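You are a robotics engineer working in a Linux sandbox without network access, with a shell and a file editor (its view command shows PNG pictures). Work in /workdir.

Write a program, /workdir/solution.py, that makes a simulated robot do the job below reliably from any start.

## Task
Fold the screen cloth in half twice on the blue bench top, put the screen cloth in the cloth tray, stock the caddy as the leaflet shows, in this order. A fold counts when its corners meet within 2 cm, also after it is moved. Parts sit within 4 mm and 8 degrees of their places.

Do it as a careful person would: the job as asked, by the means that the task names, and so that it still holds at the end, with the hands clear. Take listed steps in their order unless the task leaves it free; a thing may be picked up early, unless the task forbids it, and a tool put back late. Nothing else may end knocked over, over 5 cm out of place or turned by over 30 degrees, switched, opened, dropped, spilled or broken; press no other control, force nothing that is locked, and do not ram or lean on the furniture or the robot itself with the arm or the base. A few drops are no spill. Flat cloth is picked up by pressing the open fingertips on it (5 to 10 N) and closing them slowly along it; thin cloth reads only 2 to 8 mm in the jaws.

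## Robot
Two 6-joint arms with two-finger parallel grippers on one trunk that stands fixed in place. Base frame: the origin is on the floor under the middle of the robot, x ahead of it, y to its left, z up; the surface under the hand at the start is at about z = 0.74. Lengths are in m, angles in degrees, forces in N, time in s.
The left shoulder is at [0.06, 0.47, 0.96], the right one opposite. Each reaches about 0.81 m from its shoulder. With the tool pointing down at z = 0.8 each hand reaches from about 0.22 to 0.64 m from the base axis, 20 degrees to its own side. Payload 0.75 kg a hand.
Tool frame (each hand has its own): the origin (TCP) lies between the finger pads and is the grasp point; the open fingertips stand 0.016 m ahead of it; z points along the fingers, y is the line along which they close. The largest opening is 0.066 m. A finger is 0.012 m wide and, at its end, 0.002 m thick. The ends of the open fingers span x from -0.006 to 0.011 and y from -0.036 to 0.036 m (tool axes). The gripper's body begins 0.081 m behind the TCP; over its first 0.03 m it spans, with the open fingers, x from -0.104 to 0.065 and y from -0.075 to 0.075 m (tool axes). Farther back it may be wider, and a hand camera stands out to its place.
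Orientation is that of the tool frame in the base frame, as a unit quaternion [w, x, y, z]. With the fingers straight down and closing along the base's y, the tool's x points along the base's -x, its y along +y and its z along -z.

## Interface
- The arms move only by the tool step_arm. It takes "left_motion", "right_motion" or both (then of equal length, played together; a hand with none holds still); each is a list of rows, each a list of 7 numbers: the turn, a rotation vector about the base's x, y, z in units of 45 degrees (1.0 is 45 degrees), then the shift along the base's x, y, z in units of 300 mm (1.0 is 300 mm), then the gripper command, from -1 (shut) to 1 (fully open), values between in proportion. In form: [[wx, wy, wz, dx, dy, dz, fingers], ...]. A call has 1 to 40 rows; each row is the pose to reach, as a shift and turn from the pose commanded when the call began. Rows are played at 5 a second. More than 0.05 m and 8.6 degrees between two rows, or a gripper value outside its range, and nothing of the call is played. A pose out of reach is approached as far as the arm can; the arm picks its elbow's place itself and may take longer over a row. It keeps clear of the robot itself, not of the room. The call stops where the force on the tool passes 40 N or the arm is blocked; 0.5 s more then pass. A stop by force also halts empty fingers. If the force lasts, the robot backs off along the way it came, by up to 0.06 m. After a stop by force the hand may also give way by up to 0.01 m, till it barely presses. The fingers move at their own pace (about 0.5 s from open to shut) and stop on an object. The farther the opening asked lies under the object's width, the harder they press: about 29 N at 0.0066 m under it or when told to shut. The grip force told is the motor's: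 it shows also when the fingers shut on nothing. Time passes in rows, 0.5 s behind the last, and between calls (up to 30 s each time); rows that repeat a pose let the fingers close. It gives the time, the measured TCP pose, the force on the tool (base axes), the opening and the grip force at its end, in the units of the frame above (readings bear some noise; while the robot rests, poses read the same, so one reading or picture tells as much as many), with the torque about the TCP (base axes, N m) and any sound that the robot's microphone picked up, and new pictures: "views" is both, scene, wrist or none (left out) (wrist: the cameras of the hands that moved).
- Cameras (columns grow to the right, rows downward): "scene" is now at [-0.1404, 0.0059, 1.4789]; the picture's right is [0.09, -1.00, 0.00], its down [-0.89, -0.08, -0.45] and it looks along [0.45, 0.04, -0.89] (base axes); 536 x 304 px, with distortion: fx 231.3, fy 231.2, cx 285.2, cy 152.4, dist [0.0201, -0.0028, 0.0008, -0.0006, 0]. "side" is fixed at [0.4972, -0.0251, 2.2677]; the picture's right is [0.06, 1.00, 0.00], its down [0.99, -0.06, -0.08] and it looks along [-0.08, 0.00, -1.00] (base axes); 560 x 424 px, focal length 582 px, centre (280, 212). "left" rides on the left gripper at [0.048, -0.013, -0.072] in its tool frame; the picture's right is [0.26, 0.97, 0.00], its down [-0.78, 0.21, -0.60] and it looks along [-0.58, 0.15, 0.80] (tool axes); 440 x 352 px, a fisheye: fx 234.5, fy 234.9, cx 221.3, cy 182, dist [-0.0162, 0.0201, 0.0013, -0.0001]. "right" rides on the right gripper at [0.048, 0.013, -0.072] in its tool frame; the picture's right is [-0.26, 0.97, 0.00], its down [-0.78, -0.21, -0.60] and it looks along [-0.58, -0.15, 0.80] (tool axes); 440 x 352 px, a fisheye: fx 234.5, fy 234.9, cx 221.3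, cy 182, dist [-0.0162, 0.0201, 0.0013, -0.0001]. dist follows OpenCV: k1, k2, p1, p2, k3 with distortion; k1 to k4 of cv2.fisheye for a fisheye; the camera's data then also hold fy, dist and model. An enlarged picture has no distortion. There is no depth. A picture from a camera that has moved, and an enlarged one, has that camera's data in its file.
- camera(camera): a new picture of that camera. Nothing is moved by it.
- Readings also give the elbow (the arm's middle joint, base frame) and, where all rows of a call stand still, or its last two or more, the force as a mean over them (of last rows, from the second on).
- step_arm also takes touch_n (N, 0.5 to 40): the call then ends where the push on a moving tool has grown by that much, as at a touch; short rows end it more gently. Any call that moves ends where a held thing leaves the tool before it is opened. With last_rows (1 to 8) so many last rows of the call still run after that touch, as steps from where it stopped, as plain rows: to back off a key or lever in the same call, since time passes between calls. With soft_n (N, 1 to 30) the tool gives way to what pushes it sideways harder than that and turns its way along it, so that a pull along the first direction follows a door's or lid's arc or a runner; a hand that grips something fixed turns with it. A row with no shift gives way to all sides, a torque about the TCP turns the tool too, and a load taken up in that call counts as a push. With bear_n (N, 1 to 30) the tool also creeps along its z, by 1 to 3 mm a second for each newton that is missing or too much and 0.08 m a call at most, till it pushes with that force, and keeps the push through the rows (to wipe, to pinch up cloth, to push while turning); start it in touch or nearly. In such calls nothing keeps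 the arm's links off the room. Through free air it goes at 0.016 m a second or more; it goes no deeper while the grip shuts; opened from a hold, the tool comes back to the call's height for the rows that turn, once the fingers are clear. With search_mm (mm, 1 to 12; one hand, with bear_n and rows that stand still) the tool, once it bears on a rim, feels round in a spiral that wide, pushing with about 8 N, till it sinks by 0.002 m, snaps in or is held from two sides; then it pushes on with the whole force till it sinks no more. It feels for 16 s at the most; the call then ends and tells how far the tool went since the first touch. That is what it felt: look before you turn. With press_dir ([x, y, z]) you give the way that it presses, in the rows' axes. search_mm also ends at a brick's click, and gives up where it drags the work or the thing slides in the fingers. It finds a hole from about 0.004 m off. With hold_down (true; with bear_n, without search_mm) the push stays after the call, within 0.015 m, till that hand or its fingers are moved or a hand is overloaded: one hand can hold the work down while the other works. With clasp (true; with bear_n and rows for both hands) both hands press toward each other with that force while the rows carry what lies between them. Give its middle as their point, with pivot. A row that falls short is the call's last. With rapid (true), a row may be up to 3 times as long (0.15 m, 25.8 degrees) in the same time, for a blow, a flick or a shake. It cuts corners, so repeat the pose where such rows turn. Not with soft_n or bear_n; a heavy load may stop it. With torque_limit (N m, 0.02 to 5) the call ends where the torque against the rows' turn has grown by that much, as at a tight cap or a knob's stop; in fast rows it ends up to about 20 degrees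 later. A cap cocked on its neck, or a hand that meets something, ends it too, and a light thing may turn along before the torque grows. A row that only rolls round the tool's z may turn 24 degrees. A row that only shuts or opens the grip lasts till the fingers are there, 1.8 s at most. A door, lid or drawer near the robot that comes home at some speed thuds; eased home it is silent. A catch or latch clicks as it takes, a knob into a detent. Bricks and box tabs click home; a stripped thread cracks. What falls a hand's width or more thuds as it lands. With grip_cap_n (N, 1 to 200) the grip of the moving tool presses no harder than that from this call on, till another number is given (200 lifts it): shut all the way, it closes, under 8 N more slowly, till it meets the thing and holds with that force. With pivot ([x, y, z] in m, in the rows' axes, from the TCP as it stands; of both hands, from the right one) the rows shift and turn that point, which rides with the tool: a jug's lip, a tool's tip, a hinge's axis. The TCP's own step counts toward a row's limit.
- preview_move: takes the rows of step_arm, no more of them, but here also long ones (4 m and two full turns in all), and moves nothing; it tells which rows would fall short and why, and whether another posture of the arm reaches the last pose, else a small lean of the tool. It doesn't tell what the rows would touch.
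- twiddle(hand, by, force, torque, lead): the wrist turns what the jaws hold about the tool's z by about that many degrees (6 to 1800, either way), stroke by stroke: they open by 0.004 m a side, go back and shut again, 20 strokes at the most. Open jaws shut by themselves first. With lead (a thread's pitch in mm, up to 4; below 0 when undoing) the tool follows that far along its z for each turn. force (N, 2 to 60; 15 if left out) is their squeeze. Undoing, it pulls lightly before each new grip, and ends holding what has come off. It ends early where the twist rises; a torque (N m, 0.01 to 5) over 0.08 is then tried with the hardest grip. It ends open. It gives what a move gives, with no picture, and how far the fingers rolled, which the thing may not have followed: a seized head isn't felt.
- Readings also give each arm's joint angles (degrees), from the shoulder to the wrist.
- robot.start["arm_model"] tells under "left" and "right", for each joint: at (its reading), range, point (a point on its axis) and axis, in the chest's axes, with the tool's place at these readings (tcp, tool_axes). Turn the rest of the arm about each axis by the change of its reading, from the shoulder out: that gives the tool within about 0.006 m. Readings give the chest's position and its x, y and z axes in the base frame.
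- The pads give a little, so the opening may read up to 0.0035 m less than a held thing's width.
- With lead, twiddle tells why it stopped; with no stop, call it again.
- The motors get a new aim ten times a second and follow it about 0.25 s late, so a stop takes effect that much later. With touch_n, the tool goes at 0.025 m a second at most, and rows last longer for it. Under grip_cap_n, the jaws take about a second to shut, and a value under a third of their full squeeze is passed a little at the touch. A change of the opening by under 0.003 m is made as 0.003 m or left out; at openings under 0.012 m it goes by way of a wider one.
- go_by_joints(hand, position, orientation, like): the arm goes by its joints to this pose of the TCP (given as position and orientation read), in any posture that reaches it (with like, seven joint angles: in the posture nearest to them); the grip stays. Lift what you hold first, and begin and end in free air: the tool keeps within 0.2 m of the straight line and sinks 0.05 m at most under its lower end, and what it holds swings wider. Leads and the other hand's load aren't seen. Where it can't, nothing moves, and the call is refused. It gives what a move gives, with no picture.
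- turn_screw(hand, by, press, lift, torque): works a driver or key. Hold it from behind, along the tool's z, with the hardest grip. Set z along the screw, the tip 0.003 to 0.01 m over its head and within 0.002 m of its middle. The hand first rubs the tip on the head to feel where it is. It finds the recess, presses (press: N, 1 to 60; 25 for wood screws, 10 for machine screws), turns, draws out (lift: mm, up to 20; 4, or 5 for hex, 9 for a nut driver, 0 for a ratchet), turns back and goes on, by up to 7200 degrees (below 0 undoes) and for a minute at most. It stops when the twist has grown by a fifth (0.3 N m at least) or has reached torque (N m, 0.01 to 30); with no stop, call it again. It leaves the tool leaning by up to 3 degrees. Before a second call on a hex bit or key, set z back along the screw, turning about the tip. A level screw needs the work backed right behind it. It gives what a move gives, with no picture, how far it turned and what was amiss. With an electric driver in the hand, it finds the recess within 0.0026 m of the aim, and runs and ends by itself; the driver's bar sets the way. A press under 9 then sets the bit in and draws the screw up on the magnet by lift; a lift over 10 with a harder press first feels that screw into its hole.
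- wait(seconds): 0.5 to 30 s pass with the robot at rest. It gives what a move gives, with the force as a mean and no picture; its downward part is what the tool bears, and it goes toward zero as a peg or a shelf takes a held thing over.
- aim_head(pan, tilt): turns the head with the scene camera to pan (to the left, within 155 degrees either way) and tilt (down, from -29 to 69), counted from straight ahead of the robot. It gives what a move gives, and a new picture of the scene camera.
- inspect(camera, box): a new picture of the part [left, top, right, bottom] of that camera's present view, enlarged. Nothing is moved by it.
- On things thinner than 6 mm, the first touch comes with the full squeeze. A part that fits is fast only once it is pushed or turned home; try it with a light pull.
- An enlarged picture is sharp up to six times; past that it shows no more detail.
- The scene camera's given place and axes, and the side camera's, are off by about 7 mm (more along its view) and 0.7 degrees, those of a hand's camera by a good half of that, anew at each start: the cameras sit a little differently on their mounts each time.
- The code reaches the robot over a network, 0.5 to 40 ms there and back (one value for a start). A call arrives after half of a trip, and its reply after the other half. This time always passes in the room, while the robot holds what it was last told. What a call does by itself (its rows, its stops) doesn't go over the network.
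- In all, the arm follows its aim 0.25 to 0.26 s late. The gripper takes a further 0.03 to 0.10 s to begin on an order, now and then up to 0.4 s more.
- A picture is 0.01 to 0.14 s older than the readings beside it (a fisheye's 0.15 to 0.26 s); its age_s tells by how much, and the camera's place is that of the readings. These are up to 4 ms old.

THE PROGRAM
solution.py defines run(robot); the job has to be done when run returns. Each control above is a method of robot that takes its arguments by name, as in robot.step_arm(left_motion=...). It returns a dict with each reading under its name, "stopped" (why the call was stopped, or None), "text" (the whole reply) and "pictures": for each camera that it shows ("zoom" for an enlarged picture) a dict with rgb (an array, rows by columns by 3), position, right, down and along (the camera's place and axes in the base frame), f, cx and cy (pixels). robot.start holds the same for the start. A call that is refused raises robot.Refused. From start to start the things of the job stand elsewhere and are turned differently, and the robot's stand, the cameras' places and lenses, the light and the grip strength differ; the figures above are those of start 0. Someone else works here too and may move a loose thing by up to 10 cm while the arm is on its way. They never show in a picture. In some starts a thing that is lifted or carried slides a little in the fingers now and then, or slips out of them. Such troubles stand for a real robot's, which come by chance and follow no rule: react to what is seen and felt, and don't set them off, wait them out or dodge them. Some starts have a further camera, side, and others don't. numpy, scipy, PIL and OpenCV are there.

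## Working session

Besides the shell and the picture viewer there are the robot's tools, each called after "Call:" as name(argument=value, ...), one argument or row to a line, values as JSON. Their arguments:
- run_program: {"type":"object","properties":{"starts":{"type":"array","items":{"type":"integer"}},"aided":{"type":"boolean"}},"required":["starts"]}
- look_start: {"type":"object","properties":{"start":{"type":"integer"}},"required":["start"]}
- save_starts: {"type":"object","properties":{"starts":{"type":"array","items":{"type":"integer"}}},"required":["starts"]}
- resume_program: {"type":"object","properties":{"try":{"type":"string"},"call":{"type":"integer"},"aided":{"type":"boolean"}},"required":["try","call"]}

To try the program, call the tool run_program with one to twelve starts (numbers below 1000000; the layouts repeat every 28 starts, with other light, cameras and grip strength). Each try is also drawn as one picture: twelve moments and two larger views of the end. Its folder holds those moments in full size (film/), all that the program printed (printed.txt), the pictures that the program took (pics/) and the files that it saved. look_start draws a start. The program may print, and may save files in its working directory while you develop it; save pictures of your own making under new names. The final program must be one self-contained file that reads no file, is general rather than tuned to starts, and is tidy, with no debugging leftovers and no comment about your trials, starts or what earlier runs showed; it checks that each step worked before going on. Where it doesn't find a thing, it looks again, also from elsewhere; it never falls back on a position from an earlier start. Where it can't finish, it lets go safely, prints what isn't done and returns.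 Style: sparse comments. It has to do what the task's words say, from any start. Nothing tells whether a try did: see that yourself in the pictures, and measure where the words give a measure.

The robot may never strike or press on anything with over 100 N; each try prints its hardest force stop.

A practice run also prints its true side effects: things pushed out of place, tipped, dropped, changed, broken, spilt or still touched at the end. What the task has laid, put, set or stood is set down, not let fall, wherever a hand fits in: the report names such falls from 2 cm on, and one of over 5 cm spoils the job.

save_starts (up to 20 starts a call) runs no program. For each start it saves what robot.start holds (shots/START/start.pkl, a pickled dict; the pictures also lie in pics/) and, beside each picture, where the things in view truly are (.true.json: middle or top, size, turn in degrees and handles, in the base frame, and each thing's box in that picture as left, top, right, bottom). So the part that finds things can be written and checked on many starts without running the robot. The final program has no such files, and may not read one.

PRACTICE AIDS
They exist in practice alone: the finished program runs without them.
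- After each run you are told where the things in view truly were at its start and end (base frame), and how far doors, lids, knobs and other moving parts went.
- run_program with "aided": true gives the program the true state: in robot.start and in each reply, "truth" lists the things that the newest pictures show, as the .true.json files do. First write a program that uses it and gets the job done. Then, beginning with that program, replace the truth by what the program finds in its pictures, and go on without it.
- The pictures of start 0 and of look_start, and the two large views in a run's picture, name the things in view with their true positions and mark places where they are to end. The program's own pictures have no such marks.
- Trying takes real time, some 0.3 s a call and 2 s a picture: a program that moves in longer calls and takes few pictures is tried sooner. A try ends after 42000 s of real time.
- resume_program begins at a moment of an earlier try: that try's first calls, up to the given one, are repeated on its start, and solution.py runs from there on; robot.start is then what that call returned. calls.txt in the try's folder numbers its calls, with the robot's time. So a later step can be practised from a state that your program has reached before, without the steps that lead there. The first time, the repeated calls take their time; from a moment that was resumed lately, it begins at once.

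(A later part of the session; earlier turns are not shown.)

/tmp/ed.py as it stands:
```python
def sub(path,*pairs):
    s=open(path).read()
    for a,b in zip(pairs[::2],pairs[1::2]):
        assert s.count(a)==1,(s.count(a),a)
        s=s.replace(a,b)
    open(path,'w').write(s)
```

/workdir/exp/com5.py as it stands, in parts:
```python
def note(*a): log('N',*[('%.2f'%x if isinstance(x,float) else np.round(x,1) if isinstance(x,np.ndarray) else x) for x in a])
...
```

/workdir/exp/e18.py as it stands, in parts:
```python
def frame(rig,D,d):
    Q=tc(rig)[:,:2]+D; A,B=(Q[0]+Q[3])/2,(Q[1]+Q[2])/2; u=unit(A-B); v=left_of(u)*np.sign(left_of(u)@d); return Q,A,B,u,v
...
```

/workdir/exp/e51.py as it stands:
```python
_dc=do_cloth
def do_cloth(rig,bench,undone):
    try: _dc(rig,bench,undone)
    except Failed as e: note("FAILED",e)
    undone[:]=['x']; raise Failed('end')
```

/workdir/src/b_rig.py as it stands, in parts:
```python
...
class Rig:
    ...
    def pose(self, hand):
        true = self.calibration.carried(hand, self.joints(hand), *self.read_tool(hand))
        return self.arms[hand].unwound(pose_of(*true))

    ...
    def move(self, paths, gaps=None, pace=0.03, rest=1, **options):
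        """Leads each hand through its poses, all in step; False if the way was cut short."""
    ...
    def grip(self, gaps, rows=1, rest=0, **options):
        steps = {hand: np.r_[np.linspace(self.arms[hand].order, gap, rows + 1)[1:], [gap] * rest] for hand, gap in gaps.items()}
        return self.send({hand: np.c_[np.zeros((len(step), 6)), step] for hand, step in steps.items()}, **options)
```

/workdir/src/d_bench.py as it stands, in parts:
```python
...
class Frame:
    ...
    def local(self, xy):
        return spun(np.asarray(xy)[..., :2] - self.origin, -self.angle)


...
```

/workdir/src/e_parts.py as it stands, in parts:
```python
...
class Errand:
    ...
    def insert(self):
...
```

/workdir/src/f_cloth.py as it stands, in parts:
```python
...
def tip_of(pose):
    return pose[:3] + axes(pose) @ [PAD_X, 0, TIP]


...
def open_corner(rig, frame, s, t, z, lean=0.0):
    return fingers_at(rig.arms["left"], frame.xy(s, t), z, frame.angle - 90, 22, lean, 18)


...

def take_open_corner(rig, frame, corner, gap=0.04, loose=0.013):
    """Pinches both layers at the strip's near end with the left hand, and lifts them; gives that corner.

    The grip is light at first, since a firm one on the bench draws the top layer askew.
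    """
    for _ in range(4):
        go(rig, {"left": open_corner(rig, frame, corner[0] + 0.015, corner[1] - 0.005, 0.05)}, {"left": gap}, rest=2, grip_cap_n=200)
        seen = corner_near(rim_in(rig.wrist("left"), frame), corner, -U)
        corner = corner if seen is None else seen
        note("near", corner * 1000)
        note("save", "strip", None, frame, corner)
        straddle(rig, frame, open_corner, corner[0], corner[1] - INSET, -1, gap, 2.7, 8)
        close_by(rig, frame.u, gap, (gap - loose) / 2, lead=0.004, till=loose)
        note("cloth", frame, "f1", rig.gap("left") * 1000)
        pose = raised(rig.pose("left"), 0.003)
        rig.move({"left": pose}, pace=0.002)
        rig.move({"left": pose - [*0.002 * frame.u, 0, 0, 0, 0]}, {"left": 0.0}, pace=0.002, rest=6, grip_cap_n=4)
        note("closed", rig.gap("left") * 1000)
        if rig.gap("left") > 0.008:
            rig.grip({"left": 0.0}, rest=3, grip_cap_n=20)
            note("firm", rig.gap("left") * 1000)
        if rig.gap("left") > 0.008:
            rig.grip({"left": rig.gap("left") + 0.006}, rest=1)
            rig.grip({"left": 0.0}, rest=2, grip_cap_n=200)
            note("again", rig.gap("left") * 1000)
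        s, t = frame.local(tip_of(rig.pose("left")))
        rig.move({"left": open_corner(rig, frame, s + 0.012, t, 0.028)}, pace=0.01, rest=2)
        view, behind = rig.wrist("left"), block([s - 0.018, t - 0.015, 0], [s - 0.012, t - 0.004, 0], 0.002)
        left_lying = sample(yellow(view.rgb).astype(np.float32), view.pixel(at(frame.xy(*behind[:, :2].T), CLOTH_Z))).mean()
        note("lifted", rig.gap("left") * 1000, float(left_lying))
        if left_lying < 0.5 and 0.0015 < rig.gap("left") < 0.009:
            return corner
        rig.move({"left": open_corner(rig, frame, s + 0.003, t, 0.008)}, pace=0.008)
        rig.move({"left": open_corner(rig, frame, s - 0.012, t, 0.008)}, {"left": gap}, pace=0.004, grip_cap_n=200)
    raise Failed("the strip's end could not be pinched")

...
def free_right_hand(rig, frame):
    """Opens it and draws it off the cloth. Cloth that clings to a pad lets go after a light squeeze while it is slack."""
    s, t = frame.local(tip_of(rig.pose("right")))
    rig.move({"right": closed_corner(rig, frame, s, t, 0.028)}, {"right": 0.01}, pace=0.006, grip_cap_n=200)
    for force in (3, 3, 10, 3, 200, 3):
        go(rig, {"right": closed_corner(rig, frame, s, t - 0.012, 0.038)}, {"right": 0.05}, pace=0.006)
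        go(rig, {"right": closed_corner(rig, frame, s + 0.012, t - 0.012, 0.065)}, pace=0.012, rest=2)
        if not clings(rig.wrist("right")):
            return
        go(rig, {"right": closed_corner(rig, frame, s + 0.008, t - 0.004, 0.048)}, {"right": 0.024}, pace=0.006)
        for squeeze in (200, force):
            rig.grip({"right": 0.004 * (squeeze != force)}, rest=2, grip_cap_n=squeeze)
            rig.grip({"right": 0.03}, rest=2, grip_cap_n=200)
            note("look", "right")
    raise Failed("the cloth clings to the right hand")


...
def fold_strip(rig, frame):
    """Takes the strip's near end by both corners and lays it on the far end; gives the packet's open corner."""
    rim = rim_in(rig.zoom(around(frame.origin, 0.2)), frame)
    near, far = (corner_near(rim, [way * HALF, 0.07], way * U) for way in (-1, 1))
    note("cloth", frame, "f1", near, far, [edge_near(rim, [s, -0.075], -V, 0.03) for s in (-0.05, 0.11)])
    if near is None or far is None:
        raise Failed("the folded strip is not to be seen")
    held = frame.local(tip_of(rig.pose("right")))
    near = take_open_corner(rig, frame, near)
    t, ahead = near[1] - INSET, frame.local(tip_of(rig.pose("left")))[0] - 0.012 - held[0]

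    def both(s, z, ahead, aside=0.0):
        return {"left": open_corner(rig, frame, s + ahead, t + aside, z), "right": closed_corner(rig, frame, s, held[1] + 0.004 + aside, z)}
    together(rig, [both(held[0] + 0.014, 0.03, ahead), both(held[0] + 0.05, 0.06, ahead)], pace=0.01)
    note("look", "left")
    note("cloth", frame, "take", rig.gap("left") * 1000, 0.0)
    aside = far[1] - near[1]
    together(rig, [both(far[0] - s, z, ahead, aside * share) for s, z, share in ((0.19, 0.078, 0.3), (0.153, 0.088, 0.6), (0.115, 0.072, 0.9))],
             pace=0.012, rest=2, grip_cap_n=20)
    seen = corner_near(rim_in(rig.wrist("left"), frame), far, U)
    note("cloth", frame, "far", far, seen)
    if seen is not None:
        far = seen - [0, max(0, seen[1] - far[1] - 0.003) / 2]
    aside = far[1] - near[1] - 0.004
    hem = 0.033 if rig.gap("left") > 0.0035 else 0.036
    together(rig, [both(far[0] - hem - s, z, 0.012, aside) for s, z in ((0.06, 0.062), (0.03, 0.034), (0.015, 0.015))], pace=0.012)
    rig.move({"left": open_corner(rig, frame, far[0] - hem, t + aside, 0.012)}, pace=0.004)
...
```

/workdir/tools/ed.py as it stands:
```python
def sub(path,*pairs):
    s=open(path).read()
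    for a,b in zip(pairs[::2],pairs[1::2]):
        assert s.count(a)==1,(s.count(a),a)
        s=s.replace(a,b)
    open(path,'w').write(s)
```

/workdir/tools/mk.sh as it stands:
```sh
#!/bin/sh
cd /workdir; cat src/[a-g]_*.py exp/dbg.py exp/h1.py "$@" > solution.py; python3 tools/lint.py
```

```bash
cd /workdir && cat src/e_parts.py
```

```text
TRAVEL = BENCH + 0.148
GRIP = 20
PAD_GIVE = 0.0048
TILTS, HEADINGS = np.meshgrid(np.arange(-15, 46, 5.0), np.arange(-160, 161, 10.0), indexing="ij")


def holding(part, foot, heading, tilt):
    return np.r_[foot + UP * part.hold - axes([0, 0, 0, heading, tilt, 0])[:, 0] * PAD_X, heading, tilt, 0]


def postures(bench, part, foot, play):
    """For each tilt, the best pose for holding a standing part, and its merit: its clearance, less tolls."""
    arm = bench.rig.arms["right"]
    angles = np.c_[arm.outward(foot) + HEADINGS.ravel(), -TILTS.ravel()]
    R = Rotation.from_euler("ZY", angles, degrees=True).as_matrix() * [-1, 1, -1]
    tcp = foot + UP * part.hold - R[..., 0] * PAD_X
    points = tcp[:, None] + hand_points("right", part.opening(play)) @ R.transpose(0, 2, 1)
    room = np.full(len(R), 0.012)
    for solid in bench.solids([part]) + [Solid((0, 0), BENCH, (9, 9)), Solid(arm.shoulder, 1.1, radius=0.1)]:
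        if solid.distance(at(foot, BENCH)) < 0.16:
            room = np.minimum(room, solid.distance(points).min(1))
    toll = np.zeros(len(R))
    for lift in (0, 0.11):
        wrist = tcp + UP * lift - R[..., 2] * arm.hand_length - arm.shoulder
        out = unit(wrist[:, :2])
        droop = np.arctan2(wrist[:, 2], norm(wrist[:, :2])) - np.arccos(np.minimum(norm(wrist) / 0.605, 1))
        forward = (R[:, :2, 2] * out).sum(1)
        straight, bent_up = forward * np.cos(droop) + R[:, 2, 2] * np.sin(droop), R[:, 2, 2] * np.cos(droop) - forward * np.sin(droop)
        toll = np.max([toll, norm(wrist) - Arm.REACH + 0.004, 0.17 - norm(wrist[:, :2]), 0.3 * (straight - 0.94), 0.1 * (bent_up + 0.1)], axis=0)
    merit = (room - 2 * toll).reshape(TILTS.shape) - 3e-6 * TILTS ** 2 - 1.2e-7 * HEADINGS ** 2
    return [holding(part, foot, arm.outward(foot) + HEADINGS[0, k], tilt) for k, tilt in zip(merit.argmax(1), TILTS[:, 0])], merit.max(1)


def travel(rig, goal, height, gaps=None):
    """Leads the right hand straight up to a height, and along it till it is over a pose."""
    go(rig, {"right": [raised(pose, max(0, height - pose[2])) for pose in (rig.pose("right"), goal)]}, gaps, rest=2)


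def release(rig, gap):
    rig.grip({"right": gap}, rows=2, rest=1, grip_cap_n=200)
    pose = rig.pose("right")
    go(rig, {"right": raised(pose, max(0.005, TRAVEL - pose[2]))}, pace=0.015, rest=2)


def free_spot(bench, part, near, needed=None):
    """A place to stand a part, near a point and clear of the needed points."""
    spots = block([max(bench.edge + 0.04, 0.27), -0.56, BENCH], [0.58, -0.05, BENCH], 0.015)
    room = [solid.distance(spots) for solid in bench.solids([part])] + [np.full(len(spots), 0.07)]
    if needed is not None:
        room.append(cKDTree(needed[needed[:, 2] < BENCH + part.height + 0.02, :2]).query(spots[:, :2])[0] - 0.01)
    return spots[(np.min(room, axis=0) - 0.03 * norm(spots - near)).argmax()]


class Errand:
    """Taking a part somewhere with the right hand; once it is held, foot and axis place it in the tool's frame."""

    def __init__(self, bench, part):
        self.rig, self.bench, self.part = bench.rig, bench, part
        self.foot = self.axis = self.row = None
        self.rows_tried, self.suspicious = [], True

    def holds(self):
        return self.foot is not None and self.rig.gap("right") > 0.6 * self.part.opening(0)

    def look(self):
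        if not self.holds():
            raise Failed(f"the {self.part.name} slipped out of the hand")
        return self.rig.wrist("right")

    def pick(self, goal):
        rig, part = self.rig, self.part
        if part not in self.bench.parts:
            raise Failed(f"the {part.name} is not to be seen standing")
        near = self.bench.parts[part]
        (poses, here), (_, there) = postures(self.bench, part, near, 0.018), postures(self.bench, part, goal, 0.008)
        tried = sum(0.005 * (np.abs(np.arange(len(here)) - row) < 2) for row in self.rows_tried)
        self.row = (np.minimum(here, there) + 0.3 * (here + there) - tried).argmax()
        self.rows_tried.append(self.row)
        pose = poses[self.row]
        note("---", part.name, pose[3:5], here[self.row] * 1000, there[self.row] * 1000)
        travel(rig, pose, TRAVEL, {"right": part.opening(0.018)})
        view = rig.wrist("right")
        starts = [find_standing(part, [view], near[:2] - 0.02, near[:2] + 0.02)[0], *near + at(block([-0.005] * 2 + [0], [0.005] * 2 + [0], 0.005), 0)]
        foot, share = max((fit_standing(part, view, start) for start in starts), key=lambda fit: fit[1])
        foot = at(foot, BENCH)
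        note("stand", part, (foot - near) * 1000, share, part.evidence([view], foot))
        if share < 0.15 or part.evidence([view], foot) < 0.35:
            raise Failed(f"the {part.name} does not stay in its place")
        if self.suspicious and self.bench.is_disturbed(view):
            self.suspicious = False
            raise Failed(f"the things round the {part.name} do not stay in place")
        pose = holding(part, foot, *pose[3:5])
        go(rig, {"right": [raised(pose, TRAVEL - pose[2] - 0.008), pose]}, pace=0.014)
        foot, share = fit_standing(part, rig.wrist("right"), foot)
        pose = holding(part, foot, *pose[3:5])
        note("down", part, (pose - rig.pose("right"))[:3] * 1000, share)
        if share < 0.2:
            raise Failed(f"the {part.name} is not between the fingers")
        if norm(pose[:3] - rig.pose("right")[:3]) > 0.002:
            go(rig, {"right": pose}, pace=0.004)
        pose = rig.pose("right")
        self.foot, self.axis = (foot - pose[:3]) @ axes(pose) * [1, 0, 1], unit(axes(pose)[2] * [1, 0, 1])
        rig.grip({"right": 0.0}, rows=3, rest=2, grip_cap_n=GRIP)
        note("gap", rig.gap("right") * 1000, rig.reading["right_grip_force"])
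        del self.bench.parts[part]

    def seen(self, view, slide=0.0, swing=0.0, above=-1.0):
        """The held part's foot and axis by its edges, and the share of them found; the search may begin slid and swung."""
        p, R = view.tool
        axis = turn([0, np.radians(swing), 0]) @ self.axis
        foot = self.foot + self.axis * self.part.hold - axis * (self.part.hold + slide)
        width = self.part.width(self.part.hold)
        squeezed = R * [1, (view.gap + 0.001) / width if view.gap < width - PAD_GIVE else 1, 1] @ R.T
        foot, axis, share = fit_part(self.part, view, p + R @ foot, R @ axis, R.T * [[0.002], [0.001], [0.0015]],
                                     R.T[:2] * np.radians([[1.0], [2.0]]), (0.004, 0.002, 0.0012), above, squeezed)
        return (foot - p) @ R, axis @ R, share

    def has_slid(self, view):
        foot = self.seen(view, above=0.02)[0]
        note("slid", self.part, (foot - self.foot) * 1000)
        return norm(foot - self.foot) > 0.003

    def bring(self, goal):
        """Carries the part over a point and sees how it sits in the hand; gives the pose to leave it in, and the picture."""
        poses, merits = postures(self.bench, self.part, goal, 0.008)
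        if merits[self.row] < -0.006:
            raise Failed(f"there is no room to leave the {self.part.name}")
        travel(self.rig, poses[self.row], BENCH + 0.125 + self.part.hold)
        view = self.look()
        fits = [self.seen(view, slide, swing) for slide in (0, 0.005, 0.01) for swing in (0, -6, 6)]
        best = max(fits, key=lambda fit: fit[2] + 0.1 * (fit is fits[0]))
        note("held", self.part, (best[0] - self.foot) * 1000, np.degrees(view.tool[1] @ best[1])[:2], " ".join("%.0f" % (100 * f[2]) for f in fits))
        self.foot, self.axis, _ = best
        return poses[self.row], view

    def upright(self, foot, like):
        """The pose, near another, in which the held part stands upright on a point."""
        R = axes(like)
        lean = np.cross(R @ self.axis, UP)
        R = turn(lean * np.clip(2 - np.radians(3) / (norm(lean) + 1e-9), 0, 1)) @ R
        return pose_of(foot - R @ self.foot, R)

    def see_hole(self, view, reaches):
        """The middle of the part's ring; None if the caddy is not in its place."""
        holes, shares = fit_caddy(view, self.bench.caddy, reaches)
        note("rings", shares * 100)
        if np.sort(shares)[-2] < 0.2 and shares[PARTS.index(self.part)] < 0.45:
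            return None
        angle, shift = rigid_fit(np.array([part.hole for part in PARTS]), holes[:, :2])
        self.bench.caddy = np.r_[shift, angle]
        return holes[PARTS.index(self.part)]

    def enter(self, hole, like):
        """Lines the part up and lowers it into its hole; False if something was amiss."""
        rig = self.rig
        go(rig, {"right": [self.upright(hole + UP * height, like) for height in (max(0.03, rig.pose("right")[2] - like[2] - 0.045), 0.01)]}, pace=0.015)
        for height in (0.007, 0.006, None):
            view = self.look()
            hole = self.see_hole(view, (0.004, 0.002, 0.0015))
            if hole is None or self.has_slid(view):
                return False
            off = view.tool[0] + view.tool[1] @ self.foot - hole
            note("over", self.part, off * 1000)
            if norm(off[:2]) < 0.001 or height is None:
                break
            go(rig, {"right": self.upright(hole + UP * height, like)}, pace=0.015)
        for depth, short, pace in ((0.006, 0.0025, 0.004), (0.0225, 0.0065, 0.006)):
            pose = self.upright(hole - UP * depth, like)
            arrived = rig.move({"right": pose}, pace=pace) and rig.pose("right")[2] < pose[2] + short
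            note("in", self.part, (rig.pose("right") - pose)[:3] * 1000, rig.reading["right_force"])
            if not arrived or depth < 0.01 and self.has_slid(self.look()):
                return False
        return True

    def insert(self):
        rig, bench, part = self.rig, self.bench, self.part
        self.pick(bench.hole(part))
        for _ in range(5):
            like, view = self.bring(bench.hole(part))
            hole = self.see_hole(view, (0.008, 0.004, 0.002, 0.0015))
            if hole is None:
                bench.survey(part)
            elif self.enter(hole, like):
                self.foot = None
                release(rig, part.opening(0.008))
                view = rig.wrist("right")
                self.see_hole(view, (0.004, 0.002, 0.0015))
                note("left", part, part.evidence([view], bench.hole(part)))
                if part.evidence([view], bench.hole(part)) < 0.18:
                    raise Failed(f"the {part.name} does not sit in its hole")
                return bench.seated.append(part)
        raise Failed(f"the {part.name} does not go into its hole")

    def set_down(self, spot):
        pose = self.upright(spot, self.bring(spot)[0])
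        go(self.rig, {"right": [raised(pose, 0.03), raised(pose, 0.006)]}, pace=0.015)
        self.rig.press({"right": pose}, 3)
        self.foot, self.bench.parts[self.part] = None, spot
        release(self.rig, self.part.opening(0.012))

    def set_aside(self, needed):
        spot = free_spot(self.bench, self.part, self.bench.parts.get(self.part, PARK["right"][:3]), needed)
        self.pick(spot)
        self.set_down(spot)

    def persist(self, work, *details):
        """Does the work; where it goes wrong, the hand is freed and it begins again with a new look."""
        for last in (False, False, False, True):
            try:
                return work(self, *details)
            except Failed as trouble:
                note("trouble", self.part, trouble)
                if self.holds():
                    self.set_down(free_spot(self.bench, self.part, self.rig.pose("right")[:3]))
                self.foot = None
                release(self.rig, self.part.opening(0.018))
                if last:
                    raise trouble
                self.bench.survey()
```

```bash
cd /workdir && cp src/f_cloth.py old/f_cloth_237.py && python3 - <<'E'
import sys; sys.path.insert(0,'tools')
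from ed import sub
sub('src/f_cloth.py',
'''        rig.move({"left": pose - [*0.002 * frame.u, 0, 0, 0, 0]}, {"left": 0.0}, pace=0.002, rest=6, grip_cap_n=4)
        note("closed", rig.gap("left") * 1000)
        if rig.gap("left") > 0.008:
            rig.grip({"left": 0.0}, rest=3, grip_cap_n=20)
            note("firm", rig.gap("left") * 1000)
        if rig.gap("left") > 0.008:
            rig.grip({"left": rig.gap("left") + 0.006}, rest=1)
            rig.grip({"left": 0.0}, rest=2, grip_cap_n=200)
            note("again", rig.gap("left") * 1000)
        s, t = frame.local(tip_of(rig.pose("left")))
        rig.move({"left": open_corner(rig, frame, s + 0.012, t, 0.028)}, pace=0.01, rest=2)
''',
'''        rig.move({"left": pose + [*0.004 * frame.u, 0, 0, 0, 0]}, {"left": light}, pace=0.002, rest=5, grip_cap_n=4)
        note("closed", rig.gap("left") * 1000)
        if rig.gap("left") > 0.0083:
            rig.grip({"left": light}, rest=3, grip_cap_n=20)
            note("firm", rig.gap("left") * 1000)
        if rig.gap("left") > 0.0083:
            rig.grip({"left": rig.gap("left") + 0.006}, rest=1)
            rig.grip({"left": light - 0.001}, rest=2, grip_cap_n=200)
            note("again", rig.gap("left") * 1000)
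        s, t = frame.local(tip_of(rig.pose("left"))) - [0.005, 0]
        for _ in range(3):
            if rig.move({"left": open_corner(rig, frame, s + 0.014, t, 0.028)}, pace=0.01):
                break
        rig.grip({"left": 0.0}, rest=4, grip_cap_n=20)
''',
'gap=0.04, loose=0.013):','gap=0.04, loose=0.013, light=0.005):',
'[0] - 0.012 - held[0]','[0] - 0.014 - held[0]',
'''             pace=0.012, rest=2, grip_cap_n=20)''','''             pace=0.012, rest=2)''')
E
tools/mk.sh exp/e51.py
```

```text
(no output)
```

Call:
run_program(
  starts=[459,431,430,463,460,466,467,468,469,470,471,472],
  aided=true,
)

```text
start 459: the program ran to its end; ended at 311 s after 223 calls; force stops 0; side effects: none; picture: runs/238_start459/film.png
truly, at the start (base frame, m): screen cloth middle [0.395, 0.195, 0.741], its own corners [[0.235, 0.333, 0.741], [0.256, 0.036, 0.741], [0.554, 0.062, 0.742], [0.531, 0.35, 0.741]], 100% lying open; blue bench top top [0.535, 0.175, 0.74], turned -90.0 degrees; cloth tray inside top [0.385, 0.51, 0.744], turned -90.0 degrees; cleaning caddy middle [0.422, -0.049, 0.754], turned -177.0 degrees; solvent bottle middle [0.464, -0.297, 0.793], turned -41.0 degrees; screen spray middle [0.249, -0.109, 0.794], turned -102.0 degrees; finger cot tube middle [0.285, -0.393, 0.775], turned -169.0 degrees; air blower middle [0.25, -0.183, 0.794], turned -151.0 degrees; swab tube middle [0.261, -0.28, 0.783], turned -174.0 degrees; lens brush middle [0.224, -0.006, 0.78], turned 94.0 degrees; inspection torch middle [0.389, -0.315, 0.782], turned -103.0 degrees; sticker tub middle [0.361, -0.199, 0.769], turned 160.0 degrees; cloth tray middle [0.385, 0.51, 0.752], turned -90.0 degrees
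truly, at the end (base frame, m): screen cloth middle [0.386, 0.535, 0.748], its own corners [[0.455, 0.472, 0.747], [0.45, 0.461, 0.749], [0.444, 0.463, 0.756], [0.447, 0.462, 0.745]], 26% lying open; blue bench top top [0.535, 0.175, 0.74], turned -90.0 degrees; cloth tray inside top [0.385, 0.51, 0.744], turned -90.0 degrees; cleaning caddy middle [0.422, -0.049, 0.754], turned -177.0 degrees; solvent bottle middle [0.464, -0.297, 0.793], turned -41.0 degrees; screen spray middle [0.249, -0.109, 0.794], turned -102.0 degrees; finger cot tube middle [0.285, -0.393, 0.775], turned -169.0 degrees; air blower middle [0.25, -0.183, 0.794], turned -151.0 degrees; swab tube middle [0.261, -0.28, 0.783], turned -174.0 degrees; lens brush middle [0.224, -0.006, 0.78], turned 94.0 degrees; inspection torch middle [0.389, -0.315, 0.782], turned -103.0 degrees; sticker tub middle [0.361, -0.199, 0.769], turned 160.0 degrees; cloth tray middle [0.385, 0.51, 0.752], turned -90.0 degrees; red lead middle [0.342, -0.765, 0.742]; red power plug middle [0.49, -0.73, 0.745], turned -90.0 degrees; red usb plug middle [0.488, -0.8, 0.744], turned -90.0 degrees
Stopped: end. Not done: x.

start 431: the program ran to its end; ended at 243 s after 158 calls; force stops 0; side effects: none; picture: runs/238_start431/film.png
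truly, at the start (base frame, m): screen cloth middle [0.395, 0.195, 0.741], its own corners [[0.235, 0.333, 0.741], [0.256, 0.036, 0.741], [0.554, 0.062, 0.742], [0.531, 0.35, 0.741]], 100% lying open; blue bench top top [0.535, 0.175, 0.74], turned -90.0 degrees; cloth tray inside top [0.385, 0.51, 0.744], turned -90.0 degrees; cleaning caddy middle [0.422, -0.049, 0.754], turned -177.0 degrees; solvent bottle middle [0.464, -0.297, 0.793], turned -41.0 degrees; screen spray middle [0.249, -0.109, 0.794], turned -102.0 degrees; finger cot tube middle [0.285, -0.393, 0.775], turned -169.0 degrees; air blower middle [0.25, -0.183, 0.794], turned -151.0 degrees; swab tube middle [0.261, -0.28, 0.783], turned -174.0 degrees; lens brush middle [0.224, -0.006, 0.78], turned 94.0 degrees; inspection torch middle [0.389, -0.315, 0.782], turned -103.0 degrees; sticker tub middle [0.361, -0.199, 0.769], turned 160.0 degrees; cloth tray middle [0.385, 0.51, 0.752], turned -90.0 degrees; leaflet middle [0.702, -0.071, 0.873], turned -94.0 degrees; pack of surface wipes middle [0.805, 0.375, 0.766], turned -93.0 degrees
truly, at the end (base frame, m): screen cloth middle [0.382, 0.517, 0.748], its own corners [[0.454, 0.446, 0.746], [0.45, 0.446, 0.756], [0.455, 0.457, 0.76], [0.448, 0.449, 0.745]], 26% lying open; blue bench top top [0.535, 0.175, 0.74], turned -90.0 degrees; cloth tray inside top [0.385, 0.51, 0.744], turned -90.0 degrees; cleaning caddy middle [0.422, -0.049, 0.754], turned -177.0 degrees; solvent bottle middle [0.464, -0.297, 0.793], turned -41.0 degrees; screen spray middle [0.249, -0.109, 0.794], turned -102.0 degrees; finger cot tube middle [0.285, -0.393, 0.775], turned -169.0 degrees; air blower middle [0.25, -0.183, 0.794], turned -151.0 degrees; swab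 tube middle [0.261, -0.28, 0.783], turned -174.0 degrees; lens brush middle [0.224, -0.006, 0.78], turned 94.0 degrees; inspection torch middle [0.389, -0.315, 0.782], turned -103.0 degrees; sticker tub middle [0.361, -0.199, 0.769], turned 160.0 degrees; cloth tray middle [0.385, 0.51, 0.752], turned -90.0 degrees; red lead middle [0.342, -0.765, 0.742]; red power plug middle [0.49, -0.73, 0.745], turned -90.0 degrees; red usb plug middle [0.488, -0.8, 0.744], turned -90.0 degrees
Stopped: end. Not done: x.

start 430: the program ran to its end; ended at 298 s after 196 calls; force stops 0; side effects: none; picture: runs/238_start430/film.png
truly, at the start (base frame, m): screen cloth middle [0.427, 0.119, 0.741], its own corners [[0.254, 0.241, 0.741], [0.304, -0.053, 0.741], [0.598, 0.002, 0.742], [0.548, 0.286, 0.741]], 100% lying open; blue bench top top [0.585, 0.075, 0.74], turned -90.0 degrees; cloth tray inside top [0.435, 0.41, 0.744], turned -90.0 degrees; cleaning caddy middle [0.546, -0.3, 0.754], turned 111.0 degrees; solvent bottle middle [0.306, -0.212, 0.793], turned 126.0 degrees; screen spray middle [0.442, -0.128, 0.794], turned 157.0 degrees; finger cot tube middle [0.386, -0.201, 0.775], turned 99.0 degrees; air blower middle [0.305, -0.398, 0.794], turned 1.0 degrees; swab tube middle [0.361, -0.3, 0.783], turned -80.0 degrees; lens brush middle [0.324, -0.114, 0.78], turned -101.0 degrees; inspection torch middle [0.319, -0.469, 0.782], turned -78.0 degrees; sticker tub middle [0.269, -0.044, 0.769], turned -130.0 degrees
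truly, at the end (base frame, m): screen cloth middle [0.431, 0.433, 0.748], its own corners [[0.499, 0.359, 0.747], [0.493, 0.354, 0.755], [0.493, 0.364, 0.76], [0.494, 0.361, 0.745]], 26% lying open; blue bench top top [0.585, 0.075, 0.74], turned -90.0 degrees; cloth tray inside top [0.435, 0.41, 0.744], turned -90.0 degrees; cleaning caddy middle [0.546, -0.3, 0.754], turned 111.0 degrees; solvent bottle middle [0.306, -0.212, 0.793], turned 126.0 degrees; screen spray middle [0.442, -0.128, 0.794], turned 157.0 degrees; finger cot tube middle [0.386, -0.201, 0.775], turned 99.0 degrees; air blower middle [0.305, -0.398, 0.794], turned 1.0 degrees; swab tube middle [0.361, -0.3, 0.783], turned -80.0 degrees; lens brush middle [0.324, -0.114, 0.78], turned -101.0 degrees; inspection torch middle [0.319, -0.469, 0.782], turned -78.0 degrees; sticker tub middle [0.275, -0.299, 0.769], turned -154.0 degrees; cloth tray middle [0.435, 0.41, 0.752], turned -90.0 degrees; red lead middle [0.392, -0.865, 0.742]; red power plug middle [0.54, -0.83, 0.745], turned -90.0 degrees
Stopped: end. Not done: x.

start 463: the program ran to its end; ended at 237 s after 160 calls; force stops 0; side effects: none; picture: runs/238_start463/film.png
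truly, at the start (base frame, m): screen cloth middle [0.467, 0.057, 0.741], its own corners [[0.309, 0.198, 0.741], [0.325, -0.099, 0.741], [0.623, -0.078, 0.742], [0.606, 0.21, 0.741]], 100% lying open; blue bench top top [0.585, 0.025, 0.74], turned -90.0 degrees; cloth tray inside top [0.435, 0.36, 0.744], turned -90.0 degrees; cleaning caddy middle [0.585, -0.282, 0.754], turned -89.0 degrees; solvent bottle middle [0.546, -0.467, 0.793], turned 120.0 degrees; screen spray middle [0.347, -0.14, 0.794], turned -118.0 degrees; finger cot tube middle [0.433, -0.196, 0.775], turned -109.0 degrees; air blower middle [0.339, -0.456, 0.794], turned -77.0 degrees; swab tube middle [0.383, -0.323, 0.783], turned 75.0 degrees; lens brush middle [0.282, -0.281, 0.78], turned -89.0 degrees; inspection torch middle [0.331, -0.317, 0.782], turned 164.0 degrees; sticker tub middle [0.282, -0.205, 0.769], turned 43.0 degrees
truly, at the end (base frame, m): screen cloth middle [0.433, 0.369, 0.748], its own corners [[0.503, 0.296, 0.746], [0.497, 0.293, 0.749], [0.503, 0.305, 0.751], [0.496, 0.298, 0.745]], 26% lying open; blue bench top top [0.585, 0.025, 0.74], turned -90.0 degrees; cloth tray inside top [0.435, 0.36, 0.744], turned -90.0 degrees; cleaning caddy middle [0.585, -0.282, 0.754], turned -89.0 degrees; solvent bottle middle [0.546, -0.467, 0.793], turned 120.0 degrees; screen spray middle [0.347, -0.14, 0.794], turned -118.0 degrees; finger cot tube middle [0.433, -0.196, 0.775], turned -109.0 degrees; air blower middle [0.339, -0.456, 0.794], turned -77.0 degrees; swab tube middle [0.383, -0.323, 0.783], turned 75.0 degrees; lens brush middle [0.282, -0.281, 0.78], turned -89.0 degrees; inspection torch middle [0.331, -0.317, 0.782], turned 164.0 degrees; sticker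 tub middle [0.282, -0.205, 0.769], turned 43.0 degrees; cloth tray middle [0.435, 0.36, 0.752], turned -90.0 degrees; red lead middle [0.392, -0.915, 0.742]
Stopped: end. Not done: x.

start 460: the program ran to its end; ended at 237 s after 156 calls; force stops 0; side effects: none; picture: runs/238_start460/film.png
truly, at the start (base frame, m): screen cloth middle [0.349, 0.152, 0.741], its own corners [[0.192, 0.293, 0.741], [0.207, -0.004, 0.741], [0.505, 0.016, 0.742], [0.488, 0.304, 0.741]], 100% lying open; blue bench top top [0.535, 0.125, 0.74], turned -90.0 degrees; cloth tray inside top [0.385, 0.46, 0.744], turned -90.0 degrees; cleaning caddy middle [0.508, -0.132, 0.754], turned -95.0 degrees; solvent bottle middle [0.233, -0.319, 0.793], turned -108.0 degrees; screen spray middle [0.429, -0.371, 0.794], turned -19.0 degrees; finger cot tube middle [0.327, -0.307, 0.775], turned -68.0 degrees; air blower middle [0.236, -0.238, 0.794], turned 32.0 degrees; swab tube middle [0.372, -0.219, 0.783], turned -176.0 degrees; lens brush middle [0.336, -0.16, 0.78], turned -105.0 degrees; inspection torch middle [0.222, -0.15, 0.782], turned -155.0 degrees; sticker tub middle [0.344, -0.044, 0.769], turned -70.0 degrees; leaflet middle [0.711, -0.135, 0.873], turned -91.0 degrees; cloth tray middle [0.385, 0.46, 0.752], turned -90.0 degrees
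truly, at the end (base frame, m): screen cloth middle [0.384, 0.472, 0.748], its own corners [[0.461, 0.413, 0.746], [0.461, 0.411, 0.754], [0.463, 0.415, 0.754], [0.452, 0.41, 0.745]], 25% lying open; blue bench top top [0.535, 0.125, 0.74], turned -90.0 degrees; cloth tray inside top [0.385, 0.46, 0.744], turned -90.0 degrees; cleaning caddy middle [0.508, -0.132, 0.754], turned -95.0 degrees; solvent bottle middle [0.233, -0.319, 0.793], turned -108.0 degrees; screen spray middle [0.429, -0.371, 0.794], turned -19.0 degrees; finger cot tube middle [0.327, -0.307, 0.775], turned -68.0 degrees; air blower middle [0.236, -0.238, 0.794], turned 32.0 degrees; swab tube middle [0.372, -0.219, 0.783], turned -176.0 degrees; lens brush middle [0.336, -0.16, 0.78], turned -105.0 degrees; inspection torch middle [0.222, -0.15, 0.782], turned -155.0 degrees; sticker tub middle [0.344, -0.044, 0.769], turned -70.0 degrees; cloth tray middle [0.385, 0.46, 0.752], turned -90.0 degrees; red lead middle [0.342, -0.815, 0.742]; red power plug middle [0.49, -0.78, 0.745], turned -90.0 degrees; red usb plug middle [0.488, -0.85, 0.744], turned -90.0 degrees
Stopped: end. Not done: x.

start 466: the program ran to its end; ended at 304 s after 207 calls; force stops 0; side effects: none; picture: runs/238_start466/film.png
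truly, at the start (base frame, m): screen cloth middle [0.49, 0.107, 0.741], its own corners [[0.336, 0.251, 0.741], [0.345, -0.047, 0.741], [0.644, -0.032, 0.742], [0.632, 0.256, 0.741]], 100% lying open; blue bench top top [0.585, 0.075, 0.74], turned -90.0 degrees; cloth tray inside top [0.435, 0.41, 0.744], turned -90.0 degrees; cleaning caddy middle [0.569, -0.259, 0.754], turned -99.0 degrees; solvent bottle middle [0.334, -0.463, 0.793], turned -127.0 degrees; screen spray middle [0.4, -0.434, 0.794], turned -120.0 degrees; finger cot tube middle [0.354, -0.286, 0.775], turned -148.0 degrees; air blower middle [0.296, -0.357, 0.794], turned 49.0 degrees; swab tube middle [0.342, -0.114, 0.783], turned -29.0 degrees; lens brush middle [0.455, -0.205, 0.78], turned 36.0 degrees; inspection torch middle [0.454, -0.121, 0.782], turned -91.0 degrees; sticker tub middle [0.39, -0.174, 0.769], turned -39.0 degrees; leaflet middle [0.784, -0.171, 0.873], turned -87.0 degrees
truly, at the end (base frame, m): screen cloth middle [0.43, 0.426, 0.748], its own corners [[0.503, 0.359, 0.746], [0.505, 0.357, 0.755], [0.506, 0.37, 0.755], [0.494, 0.36, 0.745]], 26% lying open; blue bench top top [0.585, 0.075, 0.74], turned -90.0 degrees; cloth tray inside top [0.435, 0.41, 0.744], turned -90.0 degrees; cleaning caddy middle [0.569, -0.259, 0.754], turned -99.0 degrees; solvent bottle middle [0.334, -0.463, 0.793], turned -127.0 degrees; screen spray middle [0.4, -0.434, 0.794], turned -120.0 degrees; finger cot tube middle [0.354, -0.286, 0.775], turned -148.0 degrees; air blower middle [0.296, -0.357, 0.794], turned 49.0 degrees; swab tube middle [0.342, -0.114, 0.783], turned -29.0 degrees; lens brush middle [0.455, -0.205, 0.78], turned 36.0 degrees; inspection torch middle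 [0.304, -0.194, 0.782], turned -83.0 degrees; sticker tub middle [0.39, -0.174, 0.769], turned -39.0 degrees; cloth tray middle [0.435, 0.41, 0.752], turned -90.0 degrees; red lead middle [0.392, -0.865, 0.742]; red power plug middle [0.54, -0.83, 0.745], turned -90.0 degrees
Stopped: end. Not done: x.

start 467: the program ran to its end; ended at 275 s after 191 calls; force stops 0; side effects: none; picture: runs/238_start467/film.png
truly, at the start (base frame, m): screen cloth middle [0.407, 0.12, 0.741], its own corners [[0.243, 0.253, 0.741], [0.273, -0.043, 0.741], [0.57, -0.008, 0.742], [0.538, 0.279, 0.741]], 100% lying open; blue bench top top [0.585, 0.075, 0.74], turned -90.0 degrees; cloth tray inside top [0.435, 0.41, 0.744], turned -90.0 degrees; cleaning caddy middle [0.554, -0.308, 0.754], turned -65.0 degrees; solvent bottle middle [0.398, -0.307, 0.793], turned 50.0 degrees; screen spray middle [0.264, -0.337, 0.794], turned -171.0 degrees; finger cot tube middle [0.329, -0.387, 0.775], turned 166.0 degrees; air blower middle [0.294, -0.264, 0.794], turned 148.0 degrees; swab tube middle [0.291, -0.1, 0.783], turned -156.0 degrees; lens brush middle [0.447, -0.135, 0.78], turned -152.0 degrees; inspection torch middle [0.369, -0.442, 0.782], turned 43.0 degrees; sticker tub middle [0.385, -0.114, 0.769], turned -142.0 degrees; leaflet middle [0.774, -0.225, 0.873], turned -90.0 degrees
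truly, at the end (base frame, m): screen cloth middle [0.435, 0.407, 0.748], its own corners [[0.513, 0.349, 0.746], [0.509, 0.345, 0.753], [0.511, 0.357, 0.753], [0.509, 0.348, 0.745]], 26% lying open; blue bench top top [0.585, 0.075, 0.74], turned -90.0 degrees; cloth tray inside top [0.435, 0.41, 0.744], turned -90.0 degrees; cleaning caddy middle [0.554, -0.308, 0.754], turned -65.0 degrees; solvent bottle middle [0.398, -0.307, 0.793], turned 50.0 degrees; screen spray middle [0.264, -0.337, 0.794], turned -171.0 degrees; finger cot tube middle [0.329, -0.387, 0.775], turned 166.0 degrees; air blower middle [0.294, -0.264, 0.794], turned 148.0 degrees; swab tube middle [0.291, -0.1, 0.783], turned -156.0 degrees; lens brush middle [0.447, -0.135, 0.78], turned -152.0 degrees; inspection torch middle [0.369, -0.442, 0.782], turned 43.0 degrees; sticker tub middle [0.385, -0.114, 0.769], turned -142.0 degrees; cloth tray middle [0.435, 0.41, 0.752], turned -90.0 degrees; red lead middle [0.392, -0.865, 0.742]; red power plug middle [0.54, -0.83, 0.745], turned -90.0 degrees
Stopped: end. Not done: x.

start 468: the program ran to its end; ended at 238 s after 159 calls; force stops 0; side effects: none; picture: runs/238_start468/film.png
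truly, at the start (base frame, m): screen cloth middle [0.37, 0.07, 0.741], its own corners [[0.224, 0.223, 0.741], [0.217, -0.075, 0.741], [0.515, -0.077, 0.742], [0.52, 0.211, 0.741]], 100% lying open; blue bench top top [0.535, 0.025, 0.74], turned -90.0 degrees; cloth tray inside top [0.385, 0.36, 0.744], turned -90.0 degrees; cleaning caddy middle [0.467, -0.262, 0.754], turned 93.0 degrees; solvent bottle middle [0.257, -0.424, 0.793], turned 174.0 degrees; screen spray middle [0.313, -0.149, 0.794], turned 85.0 degrees; finger cot tube middle [0.232, -0.357, 0.775], turned 167.0 degrees; air blower middle [0.338, -0.209, 0.794], turned -83.0 degrees; swab tube middle [0.231, -0.295, 0.783], turned 140.0 degrees; lens brush middle [0.286, -0.298, 0.78], turned 160.0 degrees; inspection torch middle [0.346, -0.378, 0.782], turned -127.0 degrees; sticker tub middle [0.342, -0.321, 0.769], turned -13.0 degrees; leaflet middle [0.695, -0.257, 0.873], turned -85.0 degrees; cloth tray middle [0.385, 0.36, 0.752], turned -90.0 degrees
truly, at the end (base frame, m): screen cloth middle [0.385, 0.379, 0.748], its own corners [[0.459, 0.312, 0.746], [0.458, 0.309, 0.748], [0.455, 0.315, 0.757], [0.453, 0.315, 0.745]], 26% lying open; blue bench top top [0.535, 0.025, 0.74], turned -90.0 degrees; cloth tray inside top [0.385, 0.36, 0.744], turned -90.0 degrees; cleaning caddy middle [0.467, -0.262, 0.754], turned 93.0 degrees; solvent bottle middle [0.257, -0.424, 0.793], turned 174.0 degrees; screen spray middle [0.313, -0.149, 0.794], turned 85.0 degrees; finger cot tube middle [0.232, -0.357, 0.775], turned 167.0 degrees; air blower middle [0.338, -0.209, 0.794], turned -83.0 degrees; swab tube middle [0.231, -0.295, 0.783], turned 140.0 degrees; lens brush middle [0.286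, -0.298, 0.78], turned 160.0 degrees; inspection torch middle [0.346, -0.378, 0.782], turned -127.0 degrees; sticker tub middle [0.342, -0.321, 0.769], turned -13.0 degrees; cloth tray middle [0.385, 0.36, 0.752], turned -90.0 degrees; red lead middle [0.342, -0.915, 0.742]; red power plug middle [0.49, -0.88, 0.745], turned -90.0 degrees
Stopped: end. Not done: x.

start 469: the program ran to its end; ended at 327 s after 201 calls; force stops 0; side effects: none; picture: runs/238_start469/film.png
truly, at the start (base frame, m): screen cloth middle [0.412, 0.213, 0.741], its own corners [[0.248, 0.346, 0.741], [0.278, 0.05, 0.741], [0.575, 0.085, 0.742], [0.543, 0.372, 0.741]], 100% lying open; blue bench top top [0.535, 0.175, 0.74], turned -90.0 degrees; cloth tray inside top [0.385, 0.51, 0.744], turned -90.0 degrees; cleaning caddy middle [0.525, -0.125, 0.754], turned -81.0 degrees; solvent bottle middle [0.397, -0.008, 0.793], turned 28.0 degrees; screen spray middle [0.332, -0.146, 0.794], turned 57.0 degrees; finger cot tube middle [0.352, -0.213, 0.775], turned 65.0 degrees; air blower middle [0.218, -0.168, 0.794], turned -100.0 degrees; swab tube middle [0.284, -0.286, 0.783], turned 72.0 degrees; lens brush middle [0.307, -0.069, 0.78], turned -36.0 degrees; inspection torch middle [0.294, -0.206, 0.782], turned -155.0 degrees; sticker tub middle [0.247, -0.035, 0.769], turned 18.0 degrees; leaflet middle [0.728, -0.11, 0.873], turned -92.0 degrees; cloth tray middle [0.385, 0.51, 0.752], turned -90.0 degrees
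truly, at the end (base frame, m): screen cloth middle [0.383, 0.532, 0.748], its own corners [[0.458, 0.463, 0.746], [0.452, 0.459, 0.748], [0.451, 0.468, 0.761], [0.448, 0.465, 0.745]], 26% lying open; blue bench top top [0.535, 0.175, 0.74], turned -90.0 degrees; cloth tray inside top [0.385, 0.51, 0.744], turned -90.0 degrees; cleaning caddy middle [0.525, -0.125, 0.754], turned -81.0 degrees; solvent bottle middle [0.405, -0.276, 0.793], turned 3.0 degrees; screen spray middle [0.332, -0.146, 0.794], turned 57.0 degrees; finger cot tube middle [0.352, -0.213, 0.775], turned 65.0 degrees; air blower middle [0.218, -0.168, 0.794], turned -100.0 degrees; swab tube middle [0.284, -0.286, 0.783], turned 72.0 degrees; lens brush middle [0.307, -0.069, 0.78], turned -36.0 degrees; inspection torch middle [0.294, -0.206, 0.782], turned -155.0 degrees; sticker tub middle [0.331, -0.352, 0.769], turned 25.0 degrees; cloth tray middle [0.385, 0.51, 0.752], turned -90.0 degrees; red lead middle [0.342, -0.765, 0.742]; red power plug middle [0.49, -0.73, 0.745], turned -90.0 degrees; red usb plug middle [0.488, -0.8, 0.744], turned -90.0 degrees
Stopped: end. Not done: x.

start 470: the program ran to its end; ended at 267 s after 177 calls; force stops 0; side effects: none; picture: runs/238_start470/film.png
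truly, at the start (base frame, m): screen cloth middle [0.412, 0.011, 0.741], its own corners [[0.261, 0.159, 0.741], [0.263, -0.139, 0.741], [0.562, -0.132, 0.742], [0.558, 0.157, 0.741]], 99% lying open; blue bench top top [0.585, -0.025, 0.74], turned -90.0 degrees; cloth tray inside top [0.435, 0.31, 0.744], turned -90.0 degrees; cleaning caddy middle [0.577, -0.285, 0.754], turned -97.0 degrees; solvent bottle middle [0.511, -0.472, 0.793], turned 170.0 degrees; screen spray middle [0.366, -0.189, 0.794], turned -3.0 degrees; finger cot tube middle [0.316, -0.332, 0.775], turned 171.0 degrees; air blower middle [0.382, -0.337, 0.794], turned 148.0 degrees; swab tube middle [0.463, -0.348, 0.783], turned 85.0 degrees; lens brush middle [0.312, -0.475, 0.78], turned 7.0 degrees; inspection torch middle [0.297, -0.263, 0.782], turned -175.0 degrees; sticker tub middle [0.367, -0.267, 0.769], turned 161.0 degrees; cloth tray middle [0.435, 0.31, 0.752], turned -90.0 degrees
truly, at the end (base frame, m): screen cloth middle [0.43, 0.328, 0.749], its own corners [[0.488, 0.256, 0.746], [0.489, 0.245, 0.756], [0.487, 0.245, 0.757], [0.484, 0.257, 0.745]], 26% lying open; blue bench top top [0.585, -0.025, 0.74], turned -90.0 degrees; cloth tray inside top [0.435, 0.31, 0.744], turned -90.0 degrees; cleaning caddy middle [0.577, -0.285, 0.754], turned -97.0 degrees; solvent bottle middle [0.511, -0.472, 0.793], turned 170.0 degrees; screen spray middle [0.392, -0.436, 0.794], turned -40.0 degrees; finger cot tube middle [0.316, -0.332, 0.775], turned 171.0 degrees; air blower middle [0.382, -0.337, 0.794], turned 148.0 degrees; swab tube middle [0.463, -0.348, 0.783], turned 85.0 degrees; lens brush middle [0.312, -0.475, 0.78], turned 7.0 degrees; inspection torch middle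 [0.297, -0.263, 0.782], turned -175.0 degrees; sticker tub middle [0.367, -0.267, 0.769], turned 161.0 degrees; cloth tray middle [0.435, 0.31, 0.752], turned -90.0 degrees
Stopped: end. Not done: x.

start 471: the program ran to its end; ended at 291 s after 185 calls; force stops 0; side effects: none; picture: runs/238_start471/film.png
truly, at the start (base frame, m): screen cloth middle [0.463, 0.1, 0.741], its own corners [[0.305, 0.24, 0.741], [0.322, -0.057, 0.741], [0.62, -0.035, 0.742], [0.601, 0.253, 0.741]], 100% lying open; blue bench top top [0.585, 0.075, 0.74], turned -90.0 degrees; cloth tray inside top [0.435, 0.41, 0.744], turned -90.0 degrees; cleaning caddy middle [0.56, -0.219, 0.754], turned 105.0 degrees; solvent bottle middle [0.43, -0.216, 0.793], turned 84.0 degrees; screen spray middle [0.321, -0.357, 0.794], turned -140.0 degrees; finger cot tube middle [0.31, -0.087, 0.775], turned 83.0 degrees; air blower middle [0.494, -0.399, 0.794], turned 152.0 degrees; swab tube middle [0.383, -0.084, 0.783], turned 72.0 degrees; lens brush middle [0.408, -0.307, 0.78], turned 135.0 degrees; inspection torch middle [0.321, -0.161, 0.782], turned -132.0 degrees; sticker tub middle [0.354, -0.228, 0.769], turned 41.0 degrees; cloth tray middle [0.435, 0.41, 0.752], turned -90.0 degrees; leaflet middle [0.817, -0.163, 0.873], turned -88.0 degrees
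truly, at the end (base frame, m): screen cloth middle [0.433, 0.423, 0.749], its own corners [[0.51, 0.353, 0.747], [0.509, 0.353, 0.755], [0.439, 0.487, 0.76], [0.507, 0.357, 0.745]], 25% lying open; blue bench top top [0.585, 0.075, 0.74], turned -90.0 degrees; cloth tray inside top [0.435, 0.41, 0.744], turned -90.0 degrees; cleaning caddy middle [0.56, -0.219, 0.754], turned 105.0 degrees; solvent bottle middle [0.43, -0.216, 0.793], turned 84.0 degrees; screen spray middle [0.321, -0.357, 0.794], turned -140.0 degrees; finger cot tube middle [0.31, -0.087, 0.775], turned 83.0 degrees; air blower middle [0.494, -0.399, 0.794], turned 152.0 degrees; swab tube middle [0.277, -0.274, 0.783], turned 64.0 degrees; lens brush middle [0.408, -0.307, 0.78], turned 135.0 degrees; inspection torch middle [0.321, -0.161, 0.782], turned -132.0 degrees; sticker tub middle [0.354, -0.228, 0.769], turned 41.0 degrees; cloth tray middle [0.435, 0.41, 0.752], turned -90.0 degrees; red lead middle [0.392, -0.865, 0.742]; red power plug middle [0.54, -0.83, 0.745], turned -90.0 degrees
Stopped: end. Not done: x.

start 472: the program ran to its end; ended at 242 s after 156 calls; force stops 0; side effects: none; picture: runs/238_start472/film.png
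truly, at the start (base frame, m): screen cloth middle [0.418, 0.116, 0.741], its own corners [[0.252, 0.247, 0.741], [0.287, -0.049, 0.741], [0.583, -0.009, 0.742], [0.547, 0.277, 0.741]], 100% lying open; blue bench top top [0.585, 0.075, 0.74], turned -90.0 degrees; cloth tray inside top [0.435, 0.41, 0.744], turned -90.0 degrees; cleaning caddy middle [0.517, -0.223, 0.754], turned -94.0 degrees; solvent bottle middle [0.41, -0.301, 0.793], turned -176.0 degrees; screen spray middle [0.412, -0.143, 0.794], turned -85.0 degrees; finger cot tube middle [0.569, -0.433, 0.775], turned 115.0 degrees; air blower middle [0.313, -0.419, 0.794], turned 12.0 degrees; swab tube middle [0.369, -0.078, 0.783], turned -89.0 degrees; lens brush middle [0.303, -0.341, 0.78], turned 135.0 degrees; inspection torch middle [0.428, -0.394, 0.782], turned -139.0 degrees; sticker tub middle [0.309, -0.232, 0.769], turned 37.0 degrees; leaflet middle [0.778, -0.218, 0.873], turned -95.0 degrees; cloth tray middle [0.435, 0.41, 0.752], turned -90.0 degrees
truly, at the end (base frame, m): screen cloth middle [0.432, 0.433, 0.748], its own corners [[0.499, 0.359, 0.747], [0.496, 0.357, 0.755], [0.496, 0.364, 0.76], [0.495, 0.362, 0.745]], 26% lying open; blue bench top top [0.585, 0.075, 0.74], turned -90.0 degrees; cloth tray inside top [0.435, 0.41, 0.744], turned -90.0 degrees; cleaning caddy middle [0.517, -0.223, 0.754], turned -94.0 degrees; solvent bottle middle [0.41, -0.301, 0.793], turned -176.0 degrees; screen spray middle [0.412, -0.143, 0.794], turned -85.0 degrees; finger cot tube middle [0.569, -0.433, 0.775], turned 115.0 degrees; air blower middle [0.313, -0.419, 0.794], turned 12.0 degrees; swab tube middle [0.369, -0.078, 0.783], turned -89.0 degrees; lens brush middle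 [0.303, -0.341, 0.78], turned 135.0 degrees; inspection torch middle [0.428, -0.394, 0.782], turned -139.0 degrees; sticker tub middle [0.309, -0.232, 0.769], turned 37.0 degrees; cloth tray middle [0.435, 0.41, 0.752], turned -90.0 degrees; red lead middle [0.392, -0.865, 0.742]; red power plug middle [0.54, -0.83, 0.745], turned -90.0 degrees
Stopped: end. Not done: x.
```

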